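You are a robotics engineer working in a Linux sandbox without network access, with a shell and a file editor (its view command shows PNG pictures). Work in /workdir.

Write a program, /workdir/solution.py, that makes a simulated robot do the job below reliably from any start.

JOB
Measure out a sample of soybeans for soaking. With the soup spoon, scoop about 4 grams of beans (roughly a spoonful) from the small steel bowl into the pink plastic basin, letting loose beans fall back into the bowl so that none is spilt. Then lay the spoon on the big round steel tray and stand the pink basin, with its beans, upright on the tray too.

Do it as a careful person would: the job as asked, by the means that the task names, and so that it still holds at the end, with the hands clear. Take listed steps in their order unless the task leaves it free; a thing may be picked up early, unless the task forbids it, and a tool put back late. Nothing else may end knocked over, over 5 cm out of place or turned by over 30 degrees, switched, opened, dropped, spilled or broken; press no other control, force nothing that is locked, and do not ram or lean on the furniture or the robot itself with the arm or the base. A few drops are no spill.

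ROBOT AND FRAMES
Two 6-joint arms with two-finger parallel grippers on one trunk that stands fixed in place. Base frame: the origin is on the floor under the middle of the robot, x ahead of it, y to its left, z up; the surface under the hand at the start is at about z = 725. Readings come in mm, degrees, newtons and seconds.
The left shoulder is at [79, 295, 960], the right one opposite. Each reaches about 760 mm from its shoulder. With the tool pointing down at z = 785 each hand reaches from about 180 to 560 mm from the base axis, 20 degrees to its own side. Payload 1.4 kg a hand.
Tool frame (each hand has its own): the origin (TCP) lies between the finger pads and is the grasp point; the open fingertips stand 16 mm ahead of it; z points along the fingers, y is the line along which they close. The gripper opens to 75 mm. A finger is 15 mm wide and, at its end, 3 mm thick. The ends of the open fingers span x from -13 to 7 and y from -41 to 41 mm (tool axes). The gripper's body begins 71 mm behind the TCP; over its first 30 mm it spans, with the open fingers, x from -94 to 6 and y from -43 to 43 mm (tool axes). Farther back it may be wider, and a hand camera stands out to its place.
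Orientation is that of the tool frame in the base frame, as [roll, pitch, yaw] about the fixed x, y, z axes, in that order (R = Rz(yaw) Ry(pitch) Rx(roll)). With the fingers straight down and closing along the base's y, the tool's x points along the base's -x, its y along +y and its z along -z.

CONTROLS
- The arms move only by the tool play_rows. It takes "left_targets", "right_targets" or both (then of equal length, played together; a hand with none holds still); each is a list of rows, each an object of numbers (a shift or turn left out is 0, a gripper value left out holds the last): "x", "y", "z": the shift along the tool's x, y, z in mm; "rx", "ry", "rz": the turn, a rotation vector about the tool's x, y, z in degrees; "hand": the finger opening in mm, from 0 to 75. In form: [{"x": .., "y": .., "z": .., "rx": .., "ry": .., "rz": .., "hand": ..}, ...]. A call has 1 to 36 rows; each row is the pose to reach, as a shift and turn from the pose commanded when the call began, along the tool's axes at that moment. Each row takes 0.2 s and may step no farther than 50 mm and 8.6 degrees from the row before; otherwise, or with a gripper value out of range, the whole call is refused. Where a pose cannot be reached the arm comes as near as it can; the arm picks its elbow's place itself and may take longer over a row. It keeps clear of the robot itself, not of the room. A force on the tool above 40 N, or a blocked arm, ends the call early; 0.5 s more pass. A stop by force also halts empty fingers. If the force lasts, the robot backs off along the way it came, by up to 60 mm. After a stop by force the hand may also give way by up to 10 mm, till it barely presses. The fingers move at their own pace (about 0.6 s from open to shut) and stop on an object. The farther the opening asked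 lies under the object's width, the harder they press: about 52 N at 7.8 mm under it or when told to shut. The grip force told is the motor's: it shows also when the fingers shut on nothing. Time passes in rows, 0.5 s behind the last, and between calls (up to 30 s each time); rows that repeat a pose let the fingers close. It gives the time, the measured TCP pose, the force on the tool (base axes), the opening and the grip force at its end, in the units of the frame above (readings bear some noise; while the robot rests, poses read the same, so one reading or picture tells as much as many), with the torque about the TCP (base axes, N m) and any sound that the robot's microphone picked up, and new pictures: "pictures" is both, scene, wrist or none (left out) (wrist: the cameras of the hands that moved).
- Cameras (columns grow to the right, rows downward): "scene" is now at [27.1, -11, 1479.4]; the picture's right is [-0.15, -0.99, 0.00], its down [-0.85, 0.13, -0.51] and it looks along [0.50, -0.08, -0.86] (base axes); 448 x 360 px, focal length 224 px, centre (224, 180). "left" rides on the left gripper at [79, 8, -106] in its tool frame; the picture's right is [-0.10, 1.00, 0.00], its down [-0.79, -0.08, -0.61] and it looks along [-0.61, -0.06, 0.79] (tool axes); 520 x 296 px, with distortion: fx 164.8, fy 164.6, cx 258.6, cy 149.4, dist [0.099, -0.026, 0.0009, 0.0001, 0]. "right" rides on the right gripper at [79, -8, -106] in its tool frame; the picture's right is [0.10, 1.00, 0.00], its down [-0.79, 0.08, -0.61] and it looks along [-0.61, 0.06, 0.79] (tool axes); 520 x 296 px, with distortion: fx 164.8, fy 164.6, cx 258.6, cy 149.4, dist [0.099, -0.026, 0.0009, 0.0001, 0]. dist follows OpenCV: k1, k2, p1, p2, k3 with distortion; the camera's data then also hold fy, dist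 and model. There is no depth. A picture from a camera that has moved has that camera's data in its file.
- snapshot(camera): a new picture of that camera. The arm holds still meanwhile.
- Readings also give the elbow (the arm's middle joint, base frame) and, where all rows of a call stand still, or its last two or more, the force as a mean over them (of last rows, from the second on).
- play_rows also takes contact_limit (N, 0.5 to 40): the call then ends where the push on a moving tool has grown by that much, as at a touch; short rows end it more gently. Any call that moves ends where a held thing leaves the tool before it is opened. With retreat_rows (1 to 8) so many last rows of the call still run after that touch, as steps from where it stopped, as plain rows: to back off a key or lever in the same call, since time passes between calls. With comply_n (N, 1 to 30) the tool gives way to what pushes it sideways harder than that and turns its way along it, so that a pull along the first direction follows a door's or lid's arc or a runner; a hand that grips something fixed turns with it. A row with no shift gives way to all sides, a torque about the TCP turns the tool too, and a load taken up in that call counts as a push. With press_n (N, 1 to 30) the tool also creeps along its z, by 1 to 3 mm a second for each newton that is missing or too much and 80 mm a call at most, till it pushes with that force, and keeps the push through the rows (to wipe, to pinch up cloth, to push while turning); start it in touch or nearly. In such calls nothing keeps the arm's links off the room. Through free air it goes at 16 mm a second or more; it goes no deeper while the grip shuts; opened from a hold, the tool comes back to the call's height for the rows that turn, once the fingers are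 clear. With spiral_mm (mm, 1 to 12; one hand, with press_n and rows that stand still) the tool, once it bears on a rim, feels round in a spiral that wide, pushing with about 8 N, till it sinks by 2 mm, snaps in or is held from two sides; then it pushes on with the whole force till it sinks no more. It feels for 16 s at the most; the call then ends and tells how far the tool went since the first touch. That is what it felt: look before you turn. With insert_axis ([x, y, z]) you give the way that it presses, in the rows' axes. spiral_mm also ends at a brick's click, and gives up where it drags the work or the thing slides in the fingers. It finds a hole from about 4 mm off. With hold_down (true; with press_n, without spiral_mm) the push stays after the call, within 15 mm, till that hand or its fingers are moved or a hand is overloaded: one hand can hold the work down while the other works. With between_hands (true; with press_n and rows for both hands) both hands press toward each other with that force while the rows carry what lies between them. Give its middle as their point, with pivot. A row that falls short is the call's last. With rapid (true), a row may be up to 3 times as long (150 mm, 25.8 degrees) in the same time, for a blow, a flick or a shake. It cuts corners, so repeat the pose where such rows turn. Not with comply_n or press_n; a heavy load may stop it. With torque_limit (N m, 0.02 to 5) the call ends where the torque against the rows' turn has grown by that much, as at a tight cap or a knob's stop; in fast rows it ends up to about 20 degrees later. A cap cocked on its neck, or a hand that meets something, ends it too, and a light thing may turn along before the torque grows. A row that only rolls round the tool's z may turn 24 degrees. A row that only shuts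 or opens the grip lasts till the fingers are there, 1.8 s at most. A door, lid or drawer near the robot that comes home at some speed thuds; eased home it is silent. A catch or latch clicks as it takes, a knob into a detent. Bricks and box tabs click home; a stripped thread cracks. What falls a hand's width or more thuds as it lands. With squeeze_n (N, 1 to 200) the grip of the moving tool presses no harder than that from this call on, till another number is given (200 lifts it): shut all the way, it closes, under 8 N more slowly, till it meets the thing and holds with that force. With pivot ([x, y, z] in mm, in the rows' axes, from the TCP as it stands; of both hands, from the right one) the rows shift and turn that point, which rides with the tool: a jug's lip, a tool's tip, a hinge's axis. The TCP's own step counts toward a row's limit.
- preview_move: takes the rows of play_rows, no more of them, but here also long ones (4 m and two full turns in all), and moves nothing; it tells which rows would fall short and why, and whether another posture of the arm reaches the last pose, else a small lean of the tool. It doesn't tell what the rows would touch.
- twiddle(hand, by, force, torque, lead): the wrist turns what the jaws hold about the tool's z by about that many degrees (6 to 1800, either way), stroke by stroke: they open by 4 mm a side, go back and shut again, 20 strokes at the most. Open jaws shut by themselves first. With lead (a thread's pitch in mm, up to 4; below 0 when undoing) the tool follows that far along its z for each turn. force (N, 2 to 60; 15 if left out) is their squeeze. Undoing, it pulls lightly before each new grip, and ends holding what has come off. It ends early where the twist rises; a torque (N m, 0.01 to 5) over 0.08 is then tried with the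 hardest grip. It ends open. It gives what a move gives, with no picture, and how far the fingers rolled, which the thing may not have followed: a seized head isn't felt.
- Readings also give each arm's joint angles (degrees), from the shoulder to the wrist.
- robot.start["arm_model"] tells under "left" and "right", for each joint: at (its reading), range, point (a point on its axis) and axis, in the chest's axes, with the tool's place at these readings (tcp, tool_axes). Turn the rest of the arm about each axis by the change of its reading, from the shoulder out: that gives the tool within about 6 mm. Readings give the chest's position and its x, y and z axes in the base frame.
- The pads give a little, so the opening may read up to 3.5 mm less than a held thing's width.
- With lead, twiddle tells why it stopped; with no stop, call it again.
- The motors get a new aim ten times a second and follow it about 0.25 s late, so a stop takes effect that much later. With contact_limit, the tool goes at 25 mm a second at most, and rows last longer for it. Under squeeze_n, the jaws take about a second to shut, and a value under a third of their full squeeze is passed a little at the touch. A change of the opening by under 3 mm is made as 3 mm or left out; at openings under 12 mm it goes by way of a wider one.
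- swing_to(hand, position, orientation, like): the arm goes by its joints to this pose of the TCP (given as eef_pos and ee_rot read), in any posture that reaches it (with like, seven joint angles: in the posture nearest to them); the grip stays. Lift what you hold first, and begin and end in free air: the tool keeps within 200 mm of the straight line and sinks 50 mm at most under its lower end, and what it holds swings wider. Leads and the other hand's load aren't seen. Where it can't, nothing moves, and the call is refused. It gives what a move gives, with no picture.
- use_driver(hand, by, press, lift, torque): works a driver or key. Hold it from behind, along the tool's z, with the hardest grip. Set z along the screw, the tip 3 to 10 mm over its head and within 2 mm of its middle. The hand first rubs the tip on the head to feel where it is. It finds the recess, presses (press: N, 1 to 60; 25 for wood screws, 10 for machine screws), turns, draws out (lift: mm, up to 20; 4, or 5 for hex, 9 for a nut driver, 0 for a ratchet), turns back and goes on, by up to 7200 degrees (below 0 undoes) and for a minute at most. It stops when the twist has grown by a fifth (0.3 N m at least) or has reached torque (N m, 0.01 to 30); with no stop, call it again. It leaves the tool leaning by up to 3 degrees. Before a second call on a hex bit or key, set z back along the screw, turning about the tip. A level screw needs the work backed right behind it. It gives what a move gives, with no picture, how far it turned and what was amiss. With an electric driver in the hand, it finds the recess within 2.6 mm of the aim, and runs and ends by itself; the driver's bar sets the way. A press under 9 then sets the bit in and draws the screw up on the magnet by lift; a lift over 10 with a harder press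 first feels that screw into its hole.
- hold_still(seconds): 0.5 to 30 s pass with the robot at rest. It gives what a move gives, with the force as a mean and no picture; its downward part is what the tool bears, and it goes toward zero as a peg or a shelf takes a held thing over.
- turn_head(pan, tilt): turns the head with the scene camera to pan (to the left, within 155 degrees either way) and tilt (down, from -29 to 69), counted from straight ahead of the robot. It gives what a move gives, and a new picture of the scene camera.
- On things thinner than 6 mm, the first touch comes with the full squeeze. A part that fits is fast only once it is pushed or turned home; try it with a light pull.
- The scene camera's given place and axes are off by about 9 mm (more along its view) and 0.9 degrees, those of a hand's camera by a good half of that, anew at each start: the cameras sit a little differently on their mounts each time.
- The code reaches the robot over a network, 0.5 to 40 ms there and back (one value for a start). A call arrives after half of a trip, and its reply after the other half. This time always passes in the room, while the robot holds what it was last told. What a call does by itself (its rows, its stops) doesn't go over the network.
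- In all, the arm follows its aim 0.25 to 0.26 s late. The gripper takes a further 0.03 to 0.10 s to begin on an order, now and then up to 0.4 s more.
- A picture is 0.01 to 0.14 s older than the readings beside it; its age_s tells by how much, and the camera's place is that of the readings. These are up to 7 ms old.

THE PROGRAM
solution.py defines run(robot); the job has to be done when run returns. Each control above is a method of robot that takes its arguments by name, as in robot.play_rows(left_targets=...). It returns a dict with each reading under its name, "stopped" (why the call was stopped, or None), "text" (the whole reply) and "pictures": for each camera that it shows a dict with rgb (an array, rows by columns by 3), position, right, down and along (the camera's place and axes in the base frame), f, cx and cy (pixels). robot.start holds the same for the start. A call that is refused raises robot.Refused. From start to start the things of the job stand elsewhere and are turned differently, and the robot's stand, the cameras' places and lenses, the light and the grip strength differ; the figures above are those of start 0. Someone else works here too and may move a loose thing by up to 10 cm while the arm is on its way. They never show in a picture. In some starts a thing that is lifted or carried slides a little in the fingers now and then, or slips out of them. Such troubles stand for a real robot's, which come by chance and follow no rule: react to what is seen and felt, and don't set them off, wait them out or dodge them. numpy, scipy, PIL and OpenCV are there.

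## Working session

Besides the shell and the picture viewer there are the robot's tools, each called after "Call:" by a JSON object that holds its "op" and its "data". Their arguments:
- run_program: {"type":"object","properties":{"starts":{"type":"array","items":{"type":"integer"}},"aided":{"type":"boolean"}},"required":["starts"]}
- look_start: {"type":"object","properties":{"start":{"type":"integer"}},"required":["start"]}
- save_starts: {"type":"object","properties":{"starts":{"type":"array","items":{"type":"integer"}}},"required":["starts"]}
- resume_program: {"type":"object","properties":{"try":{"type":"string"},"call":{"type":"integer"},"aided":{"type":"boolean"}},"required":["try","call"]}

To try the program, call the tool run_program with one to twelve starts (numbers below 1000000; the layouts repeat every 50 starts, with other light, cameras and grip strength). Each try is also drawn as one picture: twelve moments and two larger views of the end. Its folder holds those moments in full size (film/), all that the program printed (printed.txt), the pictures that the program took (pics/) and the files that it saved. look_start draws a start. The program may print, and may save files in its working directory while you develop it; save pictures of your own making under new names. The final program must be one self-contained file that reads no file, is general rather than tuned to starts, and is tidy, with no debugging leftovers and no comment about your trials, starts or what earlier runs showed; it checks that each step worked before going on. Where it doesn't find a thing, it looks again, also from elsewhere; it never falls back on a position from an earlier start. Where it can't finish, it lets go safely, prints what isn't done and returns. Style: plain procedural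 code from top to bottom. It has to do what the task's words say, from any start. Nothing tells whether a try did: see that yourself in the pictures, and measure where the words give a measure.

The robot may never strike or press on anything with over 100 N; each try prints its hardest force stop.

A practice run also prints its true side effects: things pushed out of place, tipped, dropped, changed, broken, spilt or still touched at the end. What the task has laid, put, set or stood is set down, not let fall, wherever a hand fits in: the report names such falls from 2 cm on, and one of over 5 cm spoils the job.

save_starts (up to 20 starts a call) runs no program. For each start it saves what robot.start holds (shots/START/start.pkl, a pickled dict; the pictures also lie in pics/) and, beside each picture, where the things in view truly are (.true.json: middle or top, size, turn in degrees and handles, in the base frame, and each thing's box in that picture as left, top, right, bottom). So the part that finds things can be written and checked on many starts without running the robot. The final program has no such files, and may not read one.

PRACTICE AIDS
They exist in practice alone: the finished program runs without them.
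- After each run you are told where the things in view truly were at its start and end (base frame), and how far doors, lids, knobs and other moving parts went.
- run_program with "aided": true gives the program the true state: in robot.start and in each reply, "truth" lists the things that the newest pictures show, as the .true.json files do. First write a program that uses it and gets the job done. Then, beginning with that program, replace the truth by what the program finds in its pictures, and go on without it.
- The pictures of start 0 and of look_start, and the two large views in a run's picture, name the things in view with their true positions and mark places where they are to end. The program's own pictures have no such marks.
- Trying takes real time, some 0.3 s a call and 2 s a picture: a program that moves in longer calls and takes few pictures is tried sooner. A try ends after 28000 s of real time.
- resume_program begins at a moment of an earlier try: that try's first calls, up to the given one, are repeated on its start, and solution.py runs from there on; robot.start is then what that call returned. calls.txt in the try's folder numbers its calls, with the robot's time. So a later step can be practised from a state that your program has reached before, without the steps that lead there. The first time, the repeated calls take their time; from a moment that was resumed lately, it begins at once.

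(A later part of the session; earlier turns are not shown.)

```bash
cd /workdir; cat -n src/main.py
```

```text
     1	# ---------------------------------------------------------------- finding the things
     2	
     3	def park():
     4	    """Takes both arms out of the head camera's way."""
     5	    for hand, tool in (("right", pose([230, -450, 1000], downward(150))),
     6	                       ("left", pose([250, 480, 960], downward(215, 10)))):
     7	        now.reading = now.robot.swing_to(
     8	            hand=hand, position=tool[:3, 3].tolist(),
     9	            orientation=Rotation.from_matrix(tool[:3, :3]).as_euler("xyz", degrees=True).tolist())
    10	    now.command = now.aim = tool
    11	
    12	
    13	def survey():
    14	    """Finds the things that are not in the hand: with the head camera, turned if need be, then with the hand's."""
    15	    tag("survey")
    16	    missing = [name for name in ("tray", "bowl", "basin", "spoon") if name != now.held]
    17	    travel(pose([250, 480, 960], downward(215, 10)))
    18	    for head, spot in ((None, None), ((15, 58), None), ((-15, 66), None),
    19	                       (None, (400, 280)), (None, (400, 60)), (None, (330, -130))):
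    20	        if head:
    21	            now.robot.turn_head(pan=head[0], tilt=head[1])
    22	        if spot:
    23	            travel(pose([*spot, 900], downward(outward(np.array([*spot, 0])) + 110, 15)))
    24	        view = look("left" if spot else "scene")
    25	        for name in list(missing):
    26	            place = find_spoon(view) if name == "spoon" else find_round(view, name)
    27	            if place is not None:
    28	                missing.remove(name)
    29	                if name == "spoon":
    30	                    now.spoon = place
    31	                else:
    32	                    now.places[name] = place
    33	        if not missing:
    34	            return
    35	    raise Failed("cannot find the " + " and the ".join(missing))
    36	
    37	
    38	def approach(name, go):
    39	    """Calls go(), which takes the hand to a round thing, till the thing is seen where it was expected."""
    40	    for _ in range(4):
    41	        expected = now.places[name]
    42	        go()
    43	        tag("at " + name)
    44	        view, found = inspect()
    45	        if name not in found:
    46	            raise Interrupted(f"the {name} is not seen")
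    47	        if flat_distance(now.places[name], expected) < 35:
    48	            return view
    49	    raise Interrupted(f"the {name} does not stay in place")
    50	
    51	
    52	# ---------------------------------------------------------------- the spoon
    53	
    54	def handle_grip(along, side, tilt):
    55	    """The tool's pose on the spoon's handle, with the fingertips down on the ground."""
    56	    rotation = downward(side, tilt)
    57	    return pose([along, 0, -(hand_points(11) @ rotation.T)[:, 2].min()], rotation)
    58	
    59	
    60	def grasp_room(spoon, grip):
    61	    return room([raised(spoon @ grip, height) for height in (-10, 30, 80)], 34, ["table"])
    62	
    63	
    64	def scooping_grip():
    65	    return handle_grip(-25, 0, 30)
    66	
    67	
    68	def choose_grip(spoon):
    69	    """The scooping grip where there is room for it, else the grip with the most room."""
    70	    if grasp_room(spoon, scooping_grip()) > 12:
    71	        return scooping_grip()
    72	    grips = [handle_grip(along, side, tilt) for tilt in (0, 10, -10, 20, -20) for along in (-10, -30) for side in (0, 180)]
    73	    turned = [spoon @ upright([0, 0], turn, 0) for turn in (-4, 4)]
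    74	    rooms = [min(30, *(grasp_room(place, grip) for place in turned)) for grip in grips]
    75	    if max(rooms) < 0:
    76	        raise Failed("there is no room to take the spoon")
    77	    return grips[np.argmax(rooms)]
    78	
    79	
    80	def sight_spoon():
    81	    """Looks for the lying spoon around its last known place."""
    82	    spoon = find_spoon(inspect()[0], now.spoon[:3, 3])
    83	    if spoon is None:
    84	        raise Interrupted("the spoon is not seen")
    85	    now.spoon = spoon
    86	
    87	
    88	def pick_spoon():
    89	    """One try at picking the spoon up. It leaves the hand empty if the spoon lies otherwise than thought."""
    90	    grip = choose_grip(now.spoon)
    91	    dbg("GRIP", grip[:3, 3], bearing(grip[:3, 0]), grasp_room(now.spoon, grip))
    92	    tag("hover")
    93	    travel(raised(now.spoon @ grip, 80), opening=34)
    94	    for tolerance in (40, 12):
    95	        expected = now.spoon
    96	        sight_spoon()
    97	        if (flat_distance(now.spoon[:3, 3], expected[:3, 3]) > tolerance or turn_between(now.spoon, expected) > 15
    98	                or grasp_room(now.spoon, grip) < min(grasp_room(expected, grip), 10) - 6):
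    99	            rise(now.spoon[2, 3] + grip[2, 3] + 80 - now.aim[2, 3])
   100	            return
   101	        tag("near")
   102	        glide([raised(now.spoon @ grip, 20)])
   103	    tag("grasp")
   104	    touch_down(now.spoon @ grip)
   105	    if not 7 < set_fingers(0) < 15:
   106	        set_fingers(34)
   107	        rise(90)
   108	        return
   109	    now.held, now.grip = "spoon", grip
   110	    rise(90)
   111	    tag("lifted")
   112	    inspect()
   113	
   114	
   115	def put_spoon(spot):
   116	    """Lays the spoon down at a pose under the hand, lets go and sees that it lies there."""
   117	    tag("lay")
   118	    glide([raised(spot @ now.grip, 60), raised(spot @ now.grip, 16)])
   119	    touch_down(spot @ now.grip)
   120	    let_go(30)
   121	    now.spoon = spot
   122	    rise(90)
   123	    tag("left")
   124	    sight_spoon()
   125	
   126	
   127	def turning_spot():
   128	    """A free place among the things where the held spoon can be laid down and then taken with the scooping grip."""
   129	    here = now.aim @ np.linalg.inv(now.grip)
   130	    nearest = now.places["tray"][0] - 150
   131	    leftmost = max(now.places["basin"][1] + 80, here[1, 3] + 40)
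   132	    spots = [upright((x, y), heading) for x in range(240, 620, 25) for y in range(0, 440, 25)
   133	             for heading in range(0, 360, 15)]
   134	    spots.sort(key=lambda spot: flat_distance(spot[:3, 3], here[:3, 3]) + 0.3 * turn_between(spot, here))
   135	    shape, scooping = skin("spoon"), scooping_grip()
   136	    for margin in (30, 16):
   137	        for spot in spots:
   138	            points = apply(spot, shape)
   139	            if (points[:, 0].min() > nearest and points[:, 1].max() < leftmost
   140	                    and clearance(points, ["table"]) > margin and grasp_room(spot, now.grip) > margin - 6
   141	                    and all(grasp_room(spot @ upright([0, 0], turn, 0), scooping) > margin for turn in (-12, 12))):
   142	                return spot
   143	    raise Failed("there is no free place to turn the spoon")
   144	
   145	
   146	def take_spoon():
   147	    """Gets the spoon into the scooping grip, laying it down and taking it anew where it cannot be taken so."""
   148	    for _ in range(14):
   149	        if not now.held:
   150	            pick_spoon()
   151	        elif turn_between(now.grip, scooping_grip()) < 18 and -52 < now.grip[0, 3] < -8:
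   152	            return
   153	        else:
   154	            spot = turning_spot()
   155	            dbg("SPOT", spot[:3, 3], bearing(spot[:3, 0]))
   156	            travel(raised(spot @ now.grip, 80))
   157	            put_spoon(spot)
   158	    raise Failed("the spoon cannot be taken for scooping")
   159	
   160	
   161	# ---------------------------------------------------------------- the beans
   162	
   163	def spoon_over(centre, turn, lean, ahead, height, pitch):
   164	    """The tool's pose with the spoon's tip ahead of and above centre, its heading turned from straight outward."""
   165	    heading = outward(centre) + turn
   166	    rotation = rz(heading) @ rx(lean) @ ry(pitch)
   167	    return pose(centre + [0, 0, height] + ahead * toward(heading) - rotation @ TIP, rotation) @ now.grip
   168	
   169	
   170	def scooping_stroke():
   171	    """Tool poses from above the bowl down through the beans and up again, leant as little as the reach allows."""
   172	    stroke = [(35, 85, 15), (-22, 45, 55), (-10, 25, 55), (16, 23, 46), (29, 27, 33), (31, 44, 25), (24, 58, 22)]
   173	    centre = now.places["bowl"]
   174	    for lean in range(0, -45, -5):
   175	        for turn in range(64, 150, 3):
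   176	            if all(room([spoon_over(centre + shift * toward(outward(centre)), turn + spare, lean, *step)
   177	                         for step in stroke], 11, ["bowl"]) > 10 for shift, spare in ((10, -3), (10, 3), (-10, -3))):
   178	                dbg("STROKE", turn, lean)
   179	                return [spoon_over(centre, turn, lean, *step) for step in stroke]
   180	    raise Failed("the bowl is out of reach")
   181	
   182	
   183	def tipping_way(name):
   184	    """The smoothest way to tip the spoon over the middle of the bowl or the basin, as steeply as the arm can.
   185	
   186	    Gives rows of pitch, turn, lean and the six joint angles. The first row is above the rim, the others within it.
   187	    """
   188	    routes, costs = [[]], np.zeros(1)
   189	    for pitch in [20, *range(30, 121, 10)]:
   190	        rows = []
   191	        for turn in range(60, 181, 5):
   192	            for lean in range(0, -45, -10):
   193	                tool = spoon_over(now.places[name], turn, lean, 0, HEIGHT[name] + (35 if pitch == 20 else -5), pitch)
   194	                if room([tool], 11) > 9:
   195	                    rows.append([pitch, turn, lean, *joints_for(tool)])
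   196	        longer = []
   197	        for row in np.array(rows):
   198	            steps = np.array([np.sum((route[-1] - row)[3:] ** 2) if route else 0 for route in routes])
   199	            best = np.argmin(costs + steps)
   200	            if steps[best] < 40 ** 2:
   201	                longer.append((costs[best] + steps[best] + (4 if pitch == 20 else 1) * row[2] ** 2, routes[best] + [row]))
   202	        if not longer:
   203	            break
   204	        costs, routes = np.array([cost for cost, _ in longer]), [route for _, route in longer]
   205	    way = np.array(routes[np.argmin(costs)])
   206	    dbg("WAY", name, way[:, :3].astype(int).tolist() if len(way) else None)
   207	    if len(way) < 6:
   208	        raise Failed(f"the spoon cannot be tipped over the {name}")
   209	    return way
   210	
   211	
   212	def tip(way, pitch):
   213	    """Tips the spoon along a tipping way to a pitch, waits for the beans to fall and comes back above the rim."""
   214	    last = np.array([np.interp(pitch, way[:, 0], column) for column in way.T])
   215	    stops = [row[3:] for row in way if row[0] < last[0]] + [last[3:]]
   216	    follow(joint_way([read_joints()] + stops, 25, 5.5) + stops[-1:] * 2)
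   217	    tag(f"tip{int(last[0])}"); look("left")
   218	    follow(joint_way(stops[::-1]))
   219	    return last[0]
   220	
   221	
   222	def carry_to(tool):
   223	    """Moves the spoon gently, without tipping it."""
   224	    glide([tool], step=16, turn=4)
   225	
   226	
   227	def over_rim(name):
   228	    carry_to(tool_at(tipping_way(name)[0, 3:]))
   229	
   230	
   231	def scoop(shed):
   232	    """Takes a spoonful and tips it to the pitch shed, and sideways as for the carry, so that loose beans fall back."""
   233	    approach("bowl", lambda: travel(scooping_stroke()[0]))
   234	    stroke = scooping_stroke()
   235	    tag("scoop")
   236	    glide(stroke[1:2])
   237	    glide(stroke[2:], step=7, turn=3.5)
   238	    way = tipping_way("bowl")
   239	    _, turn, lean = tipping_way("basin")[0, :3]
   240	    glide([tool_at(way[1, 3:])], step=12)
   241	    sideways = spoon_over(now.places["bowl"], way[1, 1], min(lean, way[0, 2]) - 10, 0, HEIGHT["bowl"], 35)
   242	    if room([sideways], 11) > 5:
   243	        glide([sideways])
   244	    tip(way[1:], shed)
   245	    follow(joint_way([way[1, 3:], way[0, 3:]], 15))
   246	
   247	
   248	def counting_pose(side_first):
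   249	    """A tool pose beside the basin from which the hand's camera sees all its floor past the spoon."""
   250	    centre = now.places["basin"]
   251	    here = outward(centre)
   252	    options = []
   253	    for turn in range(50, 181, 5):
   254	        for lean in (0, -10, -20):
   255	            for side in (-1, 1):
   256	                rotation = rz(here + turn) @ rx(lean) @ ry(20)
   257	                spoon = pose(centre - rotation @ [45, 100 * side, -80], rotation)
   258	                tool = spoon @ now.grip
   259	                slant = flat_distance(apply(tool, [79, 8, -106]), centre)
   260	                if slant < 150 and room([tool], 11) > 12 and clearance(apply(spoon, skin("spoon"))) > 12:
   261	                    options.append((turn_between(tool, now.aim) - lean + max(0, slant - 115) + 100 * (side != side_first), tool))
   262	    if not options:
   263	        raise Failed("the basin's floor cannot be seen")
   264	    return min(options, key=lambda option: option[0])[1]
   265	
   266	
   267	def count_beans():
   268	    """The number of beans in the basin."""
   269	    for side in (-1, -1, 1):
   270	        cover = bean_cover(approach("basin", lambda: carry_to(counting_pose(side))))
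   271	        dbg("COVER", cover)
   272	        if cover is not None:
   273	            return cover / BEAN_AREA
   274	    raise Interrupted("the basin's floor is hidden")
   275	
   276	
   277	def measure_out():
   278	    """Spoons beans into the basin, tipping a little farther each time, till the count is right."""
   279	    take_spoon()
   280	    travel(counting_pose(-1))
   281	    count = count_beans()
   282	    for _ in range(6):
   283	        if count > BEANS_WANTED - 1.3:
   284	            break
   285	        take_spoon()
   286	        pitch = 60
   287	        scoop(pitch)
   288	        while count <= BEANS_WANTED - 1.3:
   289	            approach("basin", lambda: over_rim("basin"))
   290	            way = tipping_way("basin")
   291	            pitch = tip(way, pitch + max(8, 4.5 * (BEANS_WANTED - count)))
   292	            count = count_beans()
   293	            dbg("COUNT", pitch, count)
   294	            if pitch >= way[-1, 0]:
   295	                break
   296	        approach("bowl", lambda: over_rim("bowl"))
   297	    tip(tipping_way("bowl"), 120)
   298	    if abs(count - BEANS_WANTED) > 2.5:
   299	        print(f"Not done as asked: the basin holds about {count / 2:.1f} g of beans.")
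   300	
   301	
   302	# ---------------------------------------------------------------- the tray
   303	
   304	def basin_spot(spoon):
   305	    """The best place on the tray for the basin beside a spoon at this pose, and the room that it has there."""
   306	    tray = now.places["tray"]
   307	    spots = tray + np.concatenate([ring(radius, 0, 18) for radius in (0, 20, 40, 60, 75)])
   308	    off_centre = flat_distance(spots, tray)
   309	    gaps = flat_distance(spots[:, None], apply(spoon, skin("spoon"))).min(1) - BASIN_FLOOR - 10
   310	    rooms = np.minimum.reduce([gaps, 100 - off_centre, 680 - flat_distance(spots, SHOULDER)])
   311	    best = np.argmax(np.minimum(rooms, 35) - 0.05 * off_centre)
   312	    return spots[best], rooms[best]
   313	
   314	
   315	def spoon_spot():
   316	    """A pose for the held spoon on the tray, with the most room for the hand, the spoon and the basin."""
   317	    tray, best, best_room = now.places["tray"], None, -10
   318	    for lean in (0, -10):
   319	        for centre in tray + np.concatenate([ring(radius, 0, 18) for radius in (50, 70, 90)]):
   320	            for turn in range(60, 301, 12):
   321	                spot = pose([*centre[:2], TRAY_FLOOR], rz(outward(centre) + turn) @ rx(lean))
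   322	                least = min(25 + lean, grasp_room(spot, now.grip) + 10)
   323	                if least > best_room:
   324	                    least = min(least, clearance(apply(spot, skin("spoon")), ["table"]), basin_spot(spot)[1])
   325	                if least > best_room:
   326	                    best, best_room = spot, least
   327	    dbg("TRAYSPOT", None if best is None else np.r_[best[:3, 3] - tray, bearing(best[:3, 0])], best_room)
   328	    if best is None:
   329	        raise Failed("the tray is out of reach")
   330	    return best
   331	
   332	
   333	def spoon_on_tray():
   334	    return not now.held and flat_distance(apply(now.spoon, skin("spoon")), now.places["tray"]).max() < 165
   335	
   336	
   337	def lay_spoon():
   338	    """Lays the spoon on the tray."""
   339	    for _ in range(8):
   340	        if spoon_on_tray():
   341	            return
   342	        if now.held:
   343	            approach("tray", lambda: travel(raised(spoon_spot() @ now.grip, 80)))
   344	            put_spoon(spoon_spot())
   345	        else:
   346	            pick_spoon()
   347	    raise Failed("the spoon does not stay on the tray")
   348	
   349	
   350	def wall_grip(side, tilt):
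   351	    """The tool's pose astride the basin's wall where it crosses the basin's x axis."""
   352	    depth = 12
   353	    return pose([BASIN_FLOOR + 1 + (HEIGHT["basin"] - depth) * np.tan(np.radians(BASIN_SLOPE)), 0, HEIGHT["basin"] - depth],
   354	                downward(90 * side, tilt, side * BASIN_SLOPE))
   355	
   356	
   357	def along_fingers(tool, distance):
   358	    return tool @ pose([0, 0, distance], np.eye(3))
   359	
   360	
   361	def basin_route(start, grip):
   362	    """Poses of the basin from start to above the tray: low around the bowl where there is a way, else over it."""
   363	    goal = basin_spot(now.spoon)[0]
   364	    first, last = outward(start[:3, 3]), outward(goal)
   365	    near, far = flat_distance(start[:3, 3], SHOULDER), flat_distance(goal, SHOULDER)
   366	    for height in (42, 95):
   367	        for swerve in sorted(range(-260, 261, 20), key=abs):
   368	            route = []
   369	            for part in np.linspace(0, 1, 25):
   370	                angle = first + part * (last - first)
   371	                distance = near + part * (far - near) + swerve * min(1, 5 * part, 5 - 5 * part)
   372	                route.append(upright(SHOULDER + distance * toward(angle), bearing(start[:3, 0]) + angle - first, TABLE + height))
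   373	            tools = [place @ grip for place in route]
   374	            if (clearance([apply(place, skin("basin")) for place in route[2:]], ["table", "tray", "basin"]) > 22
   375	                    and room(tools + [raised(tools[-1], -height - 8)], 20, ["table", "tray", "basin"]) > 12):
   376	                return route
   377	    return None
   378	
   379	
   380	def plan_basin():
   381	    """The basin's pose with its x axis toward the place to pinch, and the grip, for which there is room all the way."""
   382	    centre = now.places["basin"]
   383	    options = [(turn, side, tilt) for turn in range(-90, 91, 15) for side in (1, -1) for tilt in (0, 15, -15)]
   384	    for margin in (20, 6):
   385	        for turn, side, tilt in sorted(options, key=lambda option: abs(option[0]) + 3 * abs(option[2])):
   386	            start, grip = upright(centre, outward(centre) + 180 + turn, centre[2]), wall_grip(side, tilt)
   387	            tools = [along_fingers(start @ grip, distance) for distance in (8, -45, -80)]
   388	            if room(tools, 44, ["table", "basin"]) > margin and basin_route(start, grip):
   389	                dbg("PINCH", turn, side, tilt, margin)
   390	                return start, grip
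   391	    raise Failed("there is no room to take the basin")
   392	
   393	
   394	def pick_basin():
   395	    """One try at lifting the basin by its wall. It leaves the hand empty if the basin is not where it was thought."""
   396	    approach("basin", lambda: travel(along_fingers(np.matmul(*plan_basin()), -80), opening=44))
   397	    start, grip = plan_basin()
   398	    travel(along_fingers(start @ grip, -80))
   399	    tag("near basin")
   400	    glide([along_fingers(start @ grip, -42)])
   401	    if "basin" not in inspect()[1] or flat_distance(now.places["basin"], start[:3, 3]) > 12:
   402	        glide([along_fingers(now.aim, -38)])
   403	        return
   404	    start[:3, 3] = now.places["basin"]
   405	    tag("pinch")
   406	    glide([along_fingers(start @ grip, -35), start @ grip], step=10)
   407	    set_fingers(0)
   408	    now.held, now.grip = "basin", grip
   409	    glide([raised(now.aim, 42)], step=8)
   410	    tag("basin lifted")
   411	    inspect()
   412	
   413	
   414	def put_basin(centre, z):
   415	    """Stands the held basin down at a place under the hand and draws the fingers out."""
   416	    spot = upright(centre, bearing((now.aim @ np.linalg.inv(now.grip))[:3, 0]), z)
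   417	    tag("stand")
   418	    glide([raised(spot @ now.grip, 35), raised(spot @ now.grip, 14)], step=10)
   419	    touch_down(spot @ now.grip)
   420	    let_go(34)
   421	    now.places["basin"] = spot[:3, 3]
   422	    glide([along_fingers(now.aim, -45), along_fingers(now.aim, -85)], step=12)
   423	
   424	
   425	def basin_on_tray():
   426	    return now.held != "basin" and flat_distance(now.places["basin"], now.places["tray"]) < 105
   427	
   428	
   429	def stand_basin():
   430	    """Carries the basin to the tray and stands it beside the spoon."""
   431	    for _ in range(8):
   432	        if basin_on_tray():
   433	            return
   434	        if now.held:
   435	            route = basin_route(now.aim @ np.linalg.inv(now.grip), now.grip)
   436	            if route is None:
   437	                raise Failed("there is no way to the tray for the basin")
   438	            dbg("ROUTE", [p[:3, 3].round().tolist() for p in route[::6]])
   439	            tag("carry")
   440	            glide([place @ now.grip for place in route], step=22)
   441	            tag("over tray")
   442	            spoon = find_spoon(inspect()[0], now.spoon[:3, 3])
   443	            now.spoon = now.spoon if spoon is None else spoon
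   444	            put_basin(basin_spot(now.spoon)[0], TRAY_FLOOR)
   445	            tag("stood")
   446	            inspect()
   447	        else:
   448	            pick_basin()
   449	    raise Failed("the basin does not stay on the tray")
   450	
   451	
   452	def check_tray():
   453	    """Takes the hand away and sees that the spoon and the basin are on the tray."""
   454	    survey()
   455	    if not (spoon_on_tray() and basin_on_tray()):
   456	        lay_spoon()
   457	        stand_basin()
   458	        raise Interrupted("a thing was off the tray")
   459	
   460	
   461	# ---------------------------------------------------------------- the job
   462	
   463	def recover(reason):
   464	    """Gets the hand clear after an interruption, finds out what it still holds and looks for the rest."""
   465	    dbg("RECOVER", reason)
   466	    tag("recover")
   467	    if now.held and ("left the tool" in reason or (now.held == "spoon" and read_opening() < 7)):
   468	        let_go(34)
   469	    if now.held == "basin" and find_grip(look("left")) is None:
   470	        let_go(34)
   471	    if now.held != "basin":
   472	        rise(TABLE + 130 - now.aim[2, 3] if now.aim[2, 3] < TABLE + 130 else 30)
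   473	        survey()
   474	
   475	
   476	def give_up():
   477	    """Sets down what the hand holds and takes the hand away."""
   478	    try:
   479	        if now.held == "spoon":
   480	            spot = turning_spot()
   481	            travel(raised(spot @ now.grip, 80))
   482	            put_spoon(spot)
   483	        elif now.held == "basin":
   484	            put_basin((now.aim @ np.linalg.inv(now.grip))[:3, 3], TABLE)
   485	        rise(60)
   486	    except (Failed, Interrupted, now.robot.Refused) as reason:
   487	        print(f"While letting go: {reason}.")
   488	
   489	
   490	def run(robot):
   491	    now.robot, now.reading = robot, robot.start
   492	    steps = [("finding the things", survey), ("measuring out the beans", measure_out),
   493	             ("laying the spoon on the tray", lay_spoon), ("standing the basin on the tray", stand_basin),
   494	             ("checking the tray", check_tray)]
   495	    trouble, interruptions = None, 0
   496	    try:
   497	        park()
   498	        while steps:
   499	            try:
   500	                if trouble:
   501	                    recover(trouble)
   502	                    trouble = None
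   503	                steps[0][1]()
   504	                steps.pop(0)
   505	            except (Interrupted, robot.Refused) as reason:
   506	                trouble, interruptions = str(reason), interruptions + 1
   507	                if interruptions > 12:
   508	                    raise Failed(trouble)
   509	    except (Failed, robot.Refused) as reason:
   510	        give_up()
   511	        print(f"Not done: {', '.join(what for what, _ in steps)} ({reason}).")
   512	        return
   513	    print("Done: the beans are in the basin, and the spoon and the basin are on the tray.")
```

```bash
cd /workdir; cat dev/dry3.py; echo ------; cat dev/vt.py; echo -----; cat dev/tags.py; echo ----; cat dev/cnt.py; echo; echo ---; cat dev/t15.py; ls runs/022_start19 runs/023_start36
```

```text
# kinematic dry run with stubbed vision
import sys,pickle,json,os,time,numpy as np
from types import SimpleNamespace as NS
from scipy.spatial.transform import Rotation as Rot
src=open('/workdir/solution.py').read()
NAMES=dict(bowl="steel bowl", basin="plastic basin", tray="round tray")
starts=[int(a) for a in sys.argv[1:] if a.isdigit()] or range(50)
if 'even' in sys.argv: starts=range(0,50,2)
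if 'odd' in sys.argv: starts=range(1,50,2)
JIT='jit' in sys.argv
for n in starts:
    os.chdir('/workdir'); st=pickle.load(open(f'shots/{n}/start.pkl','rb')); T={t['name']:t for c in('scene','left','right') for t in json.load(open(f'shots/{n}/pics/000_{c}.true.json'))['things']}
    os.makedirs(f'/tmp/dry{n}',exist_ok=True); os.chdir(f'/tmp/dry{n}'); g={}; exec(compile(src,'solution','exec'),g); now=g['now']; rng=np.random.default_rng(n+int(time.time()) if JIT else n)
    W={k:g['upright'](T[v]['centre'],0) for k,v in NAMES.items()}; W['spoon']=g['upright'](T['soup spoon']['centre'],T['soup spoon']['yaw']-90)
    S=NS(held=None,G=None,worst=(999,''),cover=0,t=0)
    class Rb:
        start=st; T=np.eye(4); Refused=KeyError; w=75
        def out(s):
            A=s.T.copy(); lo=g['apply'](A,g['hand_points'](11))[:,2].min()
            if S.held: lo=min(lo,g['apply'](A@np.linalg.inv(S.G),g['skin'](S.held))[:,2].min())
            if lo<725: A[2,3]+=725-lo
            if S.held: W[S.held]=A@np.linalg.inv(S.G)
            r=dict(st); r['left_eef_pos']=A[:3,3].round(1); r['left_ee_rot']=Rot.from_matrix(A[:3,:3]).as_euler('xyz',degrees=True); q=g['joints_for'](A)
            if q is None:
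                lo_,hi_=g['LOWEST'].copy(),g['HIGHEST'].copy(); g['LOWEST']-=3; g['HIGHEST']+=3; q=g['joints_for'](A); g['LOWEST'][:]=lo_; g['HIGHEST'][:]=hi_
            if q is not None: s.q=q
            else: print('  unreachable',g['_TAG'])
            r['left_joint angles']=np.insert(s.q,2,0); r['time_s']=round(S.t,1); r['left_grip_width']=s.w; s.A=A; r['pictures']={}; return r
        def swing_to(s,hand,position,orientation,like=None):
            if hand=='left': s.T=g['pose'](position,Rot.from_euler('xyz',orientation,degrees=True).as_matrix()); return s.out()
            return st
        def play_rows(s,left_targets=None,**k):
            S.t+=.5+.2*len(left_targets); T0=s.T; tag=g['_TAG'][0]
            for r in left_targets:
                s.T=T0@g['pose']([r['x'],r['y'],r['z']],Rot.from_rotvec([r['rx'],r['ry'],r['rz']],degrees=True).as_matrix())
                P=g['apply'](s.T,g['hand_points'](int(s.w)))
                ign=['table']+(['basin'] if tag in('pinch','near basin','stand','basin lifted') else [])
                c=g['clearance'](P,ign)
                if S.held=='basin': c=min(c,g['clearance'](g['apply'](s.T@np.linalg.inv(S.G),g['skin']('basin')),ign+['tray']))
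                S.worst=min(S.worst,(round(c),tag))
            if 'hand' in r:
                if r['hand']==0:
                    S.held='spoon' if np.linalg.norm(s.T[:3,3]-W['spoon'][:3,3])<60 else 'basin'; s.out.__func__; S.G=None; h=S.held; S.held=None; s.out(); S.held=h; S.G=np.linalg.inv(W[h])@s.A; s.w=11 if h=='spoon' else 2
                else:
                    if S.held: W[S.held]=g['upright'](W[S.held][:3,3],g['bearing'](W[S.held][:3,0]))
                    S.held=None; s.w=r['hand']
            return s.out()
    def look(c):
        S.t+=.5
        if g['_TAG'][0].startswith('tip') : S.cover+=55*1.6
        return NS(position=g['apply'](g['read_tool'](),[79,8,-106]),tool=g['read_tool'](),free=np.zeros(1,bool))
    noise=lambda s: np.r_[rng.normal(size=2)*s,0]*JIT
    g.update(look=look,shape_mask=lambda *a:np.zeros(1,bool),find_round=lambda v,k,near=None:np.r_[W[k][:2,3],725.]+noise(12 if near is None else 4),
      find_spoon=lambda v,near=None:g['upright'](W['spoon'][:3,3]+noise(12 if near is None else 3),g['bearing'](W['spoon'][:3,0])+noise(2)[0]),find_grip=lambda v:now.grip,bean_cover=lambda v:S.cover)
    out=[]; g['print']=lambda *a:out.append(' '.join(map(str,a))[:110]); t0=time.time()
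    try: g['run'](Rb())
    except Exception as e: out.append('EXC '+repr(e)); os.system('tail -8 dbg.txt')
    d=open('dbg.txt').read().split('\n'); last=lambda k:([l for l in d if l.startswith(k)] or [''])[-1][len(k):]
    way=lambda k:(lambda w:(w[0],w[-1]))(eval(last('WAY '+k) or '[0]'))
    print(n,f"{S.t:.0f}s cpu{time.time()-t0:.0f}",S.worst,'relay',sum(l.startswith('SPOT') for l in d),'st',last('STROKE'),way('bowl'),way('basin'),'tray',last('TRAYSPOT').split(']')[-1][:4],'pinch',last('PINCH'),'h',last('ROUTE')[-8:-2],[l for l in d if l.startswith('RECOVER')][:2],[o for o in out if not o.startswith('Done')],flush=True)
------
import pickle,json,glob,sys,time
exec(open('src/core.py').read()); 
exec(open('src/vision.py').read())
np.set_printoptions(precision=1, suppress=True, linewidth=170)
def dbg(*a): pass
NAMES=dict(bowl="steel bowl", basin="plastic basin", tray="round tray")
def shots(s):
    st=pickle.load(open(f'shots/{s}/start.pkl','rb')); T={}
    for c in ('scene','left','right'):
        for t in json.load(open(f'shots/{s}/pics/000_{c}.true.json'))['things']: T[t['name']]=t
    return st,T
def logged(run,tags=None):
    L=pickle.load(open(run+'/log.pkl','rb')); T={}
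    for i,(tag,_,r) in enumerate(L):
        T.update({t['name']:t for t in r.get('truth',[])})
        if 'left_eef_pos' in r: now.reading=r
        if i and 'left' in r.get('pictures',{}) and (tags is None or tag in tags):
            yield i,tag,make_view(r['pictures']['left'],read_tool()),dict(T)
def draw(view,outs,label=''):
    im=(view.rgb[...,::-1]*255).astype(np.uint8).copy(); im[~view.free]=im[~view.free]//2+np.uint8([60,0,0]); im=cv2.resize(im,None,fx=2,fy=2,interpolation=cv2.INTER_CUBIC)
    for o in outs:
        for u,v in project(view,o[:,0] if o.ndim==3 else o): cv2.circle(im,(int(2*u+1),int(2*v+1)),1,(0,255,0),-1)
    cv2.putText(im,label,(3,15),0,.5,(0,255,255),1); return im
def sheet(ims,cols,out='dev/m0.png',sc=1):
    ims=list(ims); ims+=[ims[0]*0]*(-len(ims)%cols); cv2.imwrite(out,cv2.resize(np.vstack([np.hstack(ims[i:i+cols]) for i in range(0,len(ims),cols)]),None,fx=sc,fy=sc,interpolation=cv2.INTER_AREA))

def places(T): now.places={k:np.array([*T[n]['centre'][:2],725.]) for k,n in NAMES.items()}
def scene(run):
    L=pickle.load(open(run+'/log.pkl','rb')); T={}
    for _,_,r in L: T.update({t['name']:t for t in r.get('truth',[])})
    return make_view([r for _,_,r in L[1:] if 'scene' in r.get('pictures',{})][0]['pictures']['scene']),T
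def f2(x): return ' '.join(f'{a:.2f}' for a in x)
def serr(P,T):
    s=T['soup spoon']; h=s['yaw']-90
    return '--' if P is None else str(np.r_[rz(-h)@(P[:3,3]-[*s['centre'][:2],s['centre'][2]-6]),wrap(bearing(P[:3,0])-h)])
-----
import sys,pickle,cv2,numpy as np
# tags.py out scale crop tags runs...   one row per run (wrapped)
out,sc=sys.argv[1],float(sys.argv[2]); c=[int(x) for x in sys.argv[3].split(',')]; tags=sys.argv[4].split(','); cols=int(sys.argv[5]); ims=[]
for run in sys.argv[6:]:
    for i,(tag,_,r) in enumerate(pickle.load(open(run+'/log.pkl','rb'))):
        if tag in tags and 'left' in r.get('pictures',{}):
            im=cv2.resize(r['pictures']['left']['rgb'][c[1]:c[3],c[0]:c[2],::-1],None,fx=sc,fy=sc,interpolation=cv2.INTER_CUBIC if sc>1 else cv2.INTER_AREA)
            cv2.putText(im,f"{run.split('start')[-1]}/{i} {tag}",(2,im.shape[0]-4),0,0.4,(255,255,0),1); ims.append(im)
while len(ims)%cols: ims.append(ims[0]*0)
cv2.imwrite(out,np.vstack([np.hstack(ims[i:i+cols]) for i in range(0,len(ims),cols)]))
----
exec(open('/workdir/dev/vt.py').read())
import re
ims=[]
for run in sys.argv[2:]:
    L=pickle.load(open(run+'/log.pkl','rb')); lines=open(run+'/dbg.txt').read().split('\n'); last=0; want={}
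    for l in lines:
        m=re.match(r'\[(\d+)\]',l)
        if m: last=int(m.group(1))
        if l.startswith('COVER'): want[last]=l[6:11]
    for i,tag,v,T in logged(run):
        if tag.startswith('tip'):
            im=cv2.resize((v.rgb[0:130,195:325,::-1]*255).astype(np.uint8),(200,200),interpolation=cv2.INTER_CUBIC); lab=tag
        elif i in want and want[i]!='0.0':
            c=L[i+1][1]['basin']; cells,lab,seen=top_view(v,v.free,c,65,c[2]+6,0.65)
            im=(cv2.cvtColor(lab,cv2.COLOR_Lab2BGR)*255).astype(np.uint8)[:200,:200].copy(); lab=want[i]
        else: continue
        cv2.putText(im,f"{run.split('start')[1]}/{i} {lab}",(2,12),0,.45,(255,255,0),1); ims.append(im)
sheet(ims,int(sys.argv[1]))

---
def run(robot):
    now.robot, now.reading = robot, robot.start
    now.command = now.aim = read_tool()
    j = read_joints()
    for d in (-9, 9):
        follow(joint_way([read_joints(), j + [d, -2, 0, 0, 0, 0]])); tag("pile"); look("left")
runs/022_start19:
calls.txt
film
film.png
printed.txt
solution.py

runs/023_start36:
calls.txt
dbg.txt
film
film.png
log.pkl
pics
printed.txt
solution.py
```

```bash
cd /workdir; cat runs/023_start36/printed.txt; cat runs/022_start19/printed.txt; python3 -W ignore dev/cnt.py 6 runs/021_start3 runs/021_start14 runs/021_start36; grep -h COUNT runs/021_*/dbg.txt
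```

```text
COUNT 96.0 7.017357
COUNT 96.0 15.577808
COUNT 96.0 4.7267313
COUNT 110.72970962524414 9.644252
```

View /workdir/dev/m0.png

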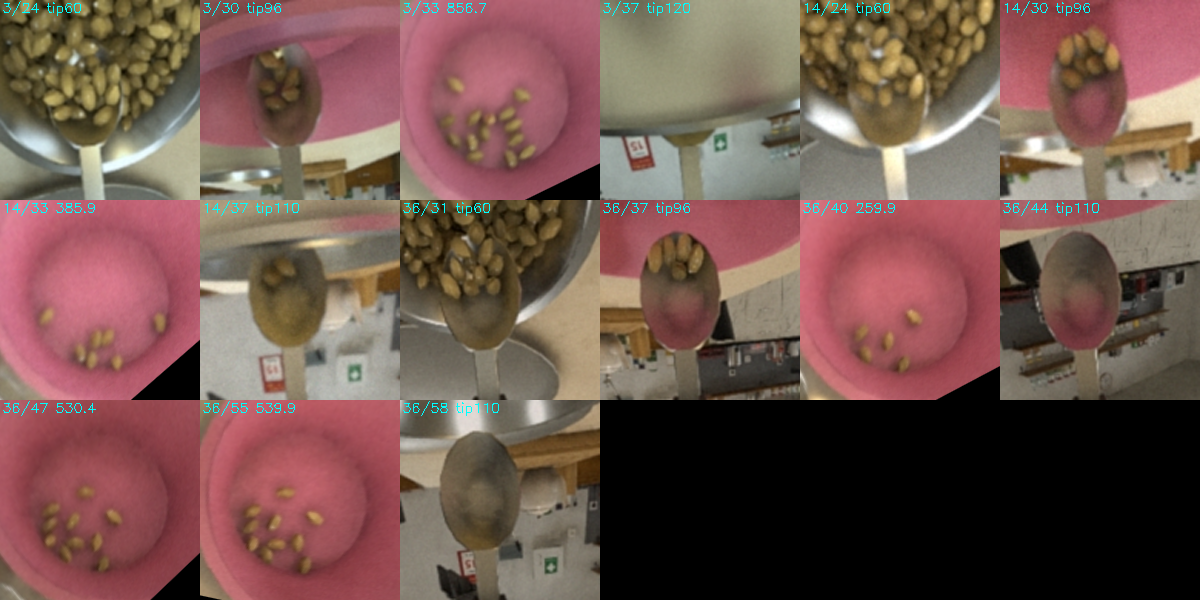

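```bash
cd /workdir; for r in 3 14 36; do echo == $r; grep -B5 RECOVER runs/021_start$r/dbg.txt | cut -c1-170 | head -40; done; python3 dev/tags.py dev/m0.png 1 0,0,520,296 "at bowl,over tray,stood,left" 3 runs/021_start36 runs/021_start14 runs/021_start3
```

```text
== 3
== 14
   spoon None 0.35
[70] play_rows survey t=131.0 p=[399.8, 59.5, 900.9] F=[-6.8, 7.2, -1.7] w=34.2
   want [400.  60. 900.] off [-0.2 -0.5  0.9]
[71] snapshot survey t=None p=None F=None w=None
   spoon None 0.35
RECOVER a pose is out of reach
--
   spoon None 0.35
[81] play_rows survey t=150.5 p=[398.6, 58.8, 899.3] F=[-7.2, 7.9, -2.3] w=34.2
   want [400.  60. 900.] off [-1.4 -1.2 -0.7]
[82] snapshot survey t=None p=None F=None w=None
   spoon None 0.35
RECOVER a pose is out of reach
--
   spoon None 0.35
[92] play_rows survey t=169.9 p=[399.1, 58.1, 900.6] F=[-7.1, 8.4, -1.8] w=34.2
   want [400.  60. 900.] off [-0.9 -1.9  0.6]
[93] snapshot survey t=None p=None F=None w=None
   spoon None 0.35
RECOVER a pose is out of reach
--
   spoon None 0.35
[103] play_rows survey t=189.4 p=[400.4, 59.2, 901.2] F=[-3.2, 3.9, -0.3] w=34.2
   want [400.  60. 900.] off [ 0.4 -0.8  1.2]
[104] snapshot survey t=None p=None F=None w=None
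   spoon None 0.35
RECOVER a pose is out of reach
--
   spoon None 0.35
[114] play_rows survey t=208.9 p=[398.2, 57.7, 900.4] F=[1.6, -1.8, 0.7] w=34.2
   want [400.  60. 900.] off [-1.8 -2.3  0.4]
[115] snapshot survey t=None p=None F=None w=None
   spoon None 0.35
RECOVER a pose is out of reach
--
   spoon None 0.35
[125] play_rows survey t=228.3 p=[399.3, 59.1, 900.0] F=[-7.8, 7.2, -2.1] w=34.2
   want [400.  60. 900.] off [-0.7 -0.9  0. ]
[126] snapshot survey t=None p=None F=None w=None
   spoon None 0.35
== 36
[7] play_rows near t=9.0 p=[287.4, 351.4, 762.4] F=[0.4, 0.6, 1.5] w=34.4
   want [289.6 352.9 763.9] off [-2.2 -1.5 -1.5]
[8] snapshot near t=None p=None F=None w=None
   round bowl [264.1 323.6 729.6] 0.10 0.10 0.52
   spoon None 0.35
RECOVER the spoon is not seen
--
   want [279.9  77.5 849.4] off [-1.2 -0.2 -0.6]
[49] snapshot at bowl t=None p=None F=None w=None
   grip [ 0.7  0.4 -0.3] [-0.   1.2 -0.2] 0.59 0.84
   round tray [ 333.6 -129.4  713.8] 0.38 0.64 0.62
   round bowl [349.1 159.1 718.9] 0.18 0.47 0.29
RECOVER the bowl is not seen
```

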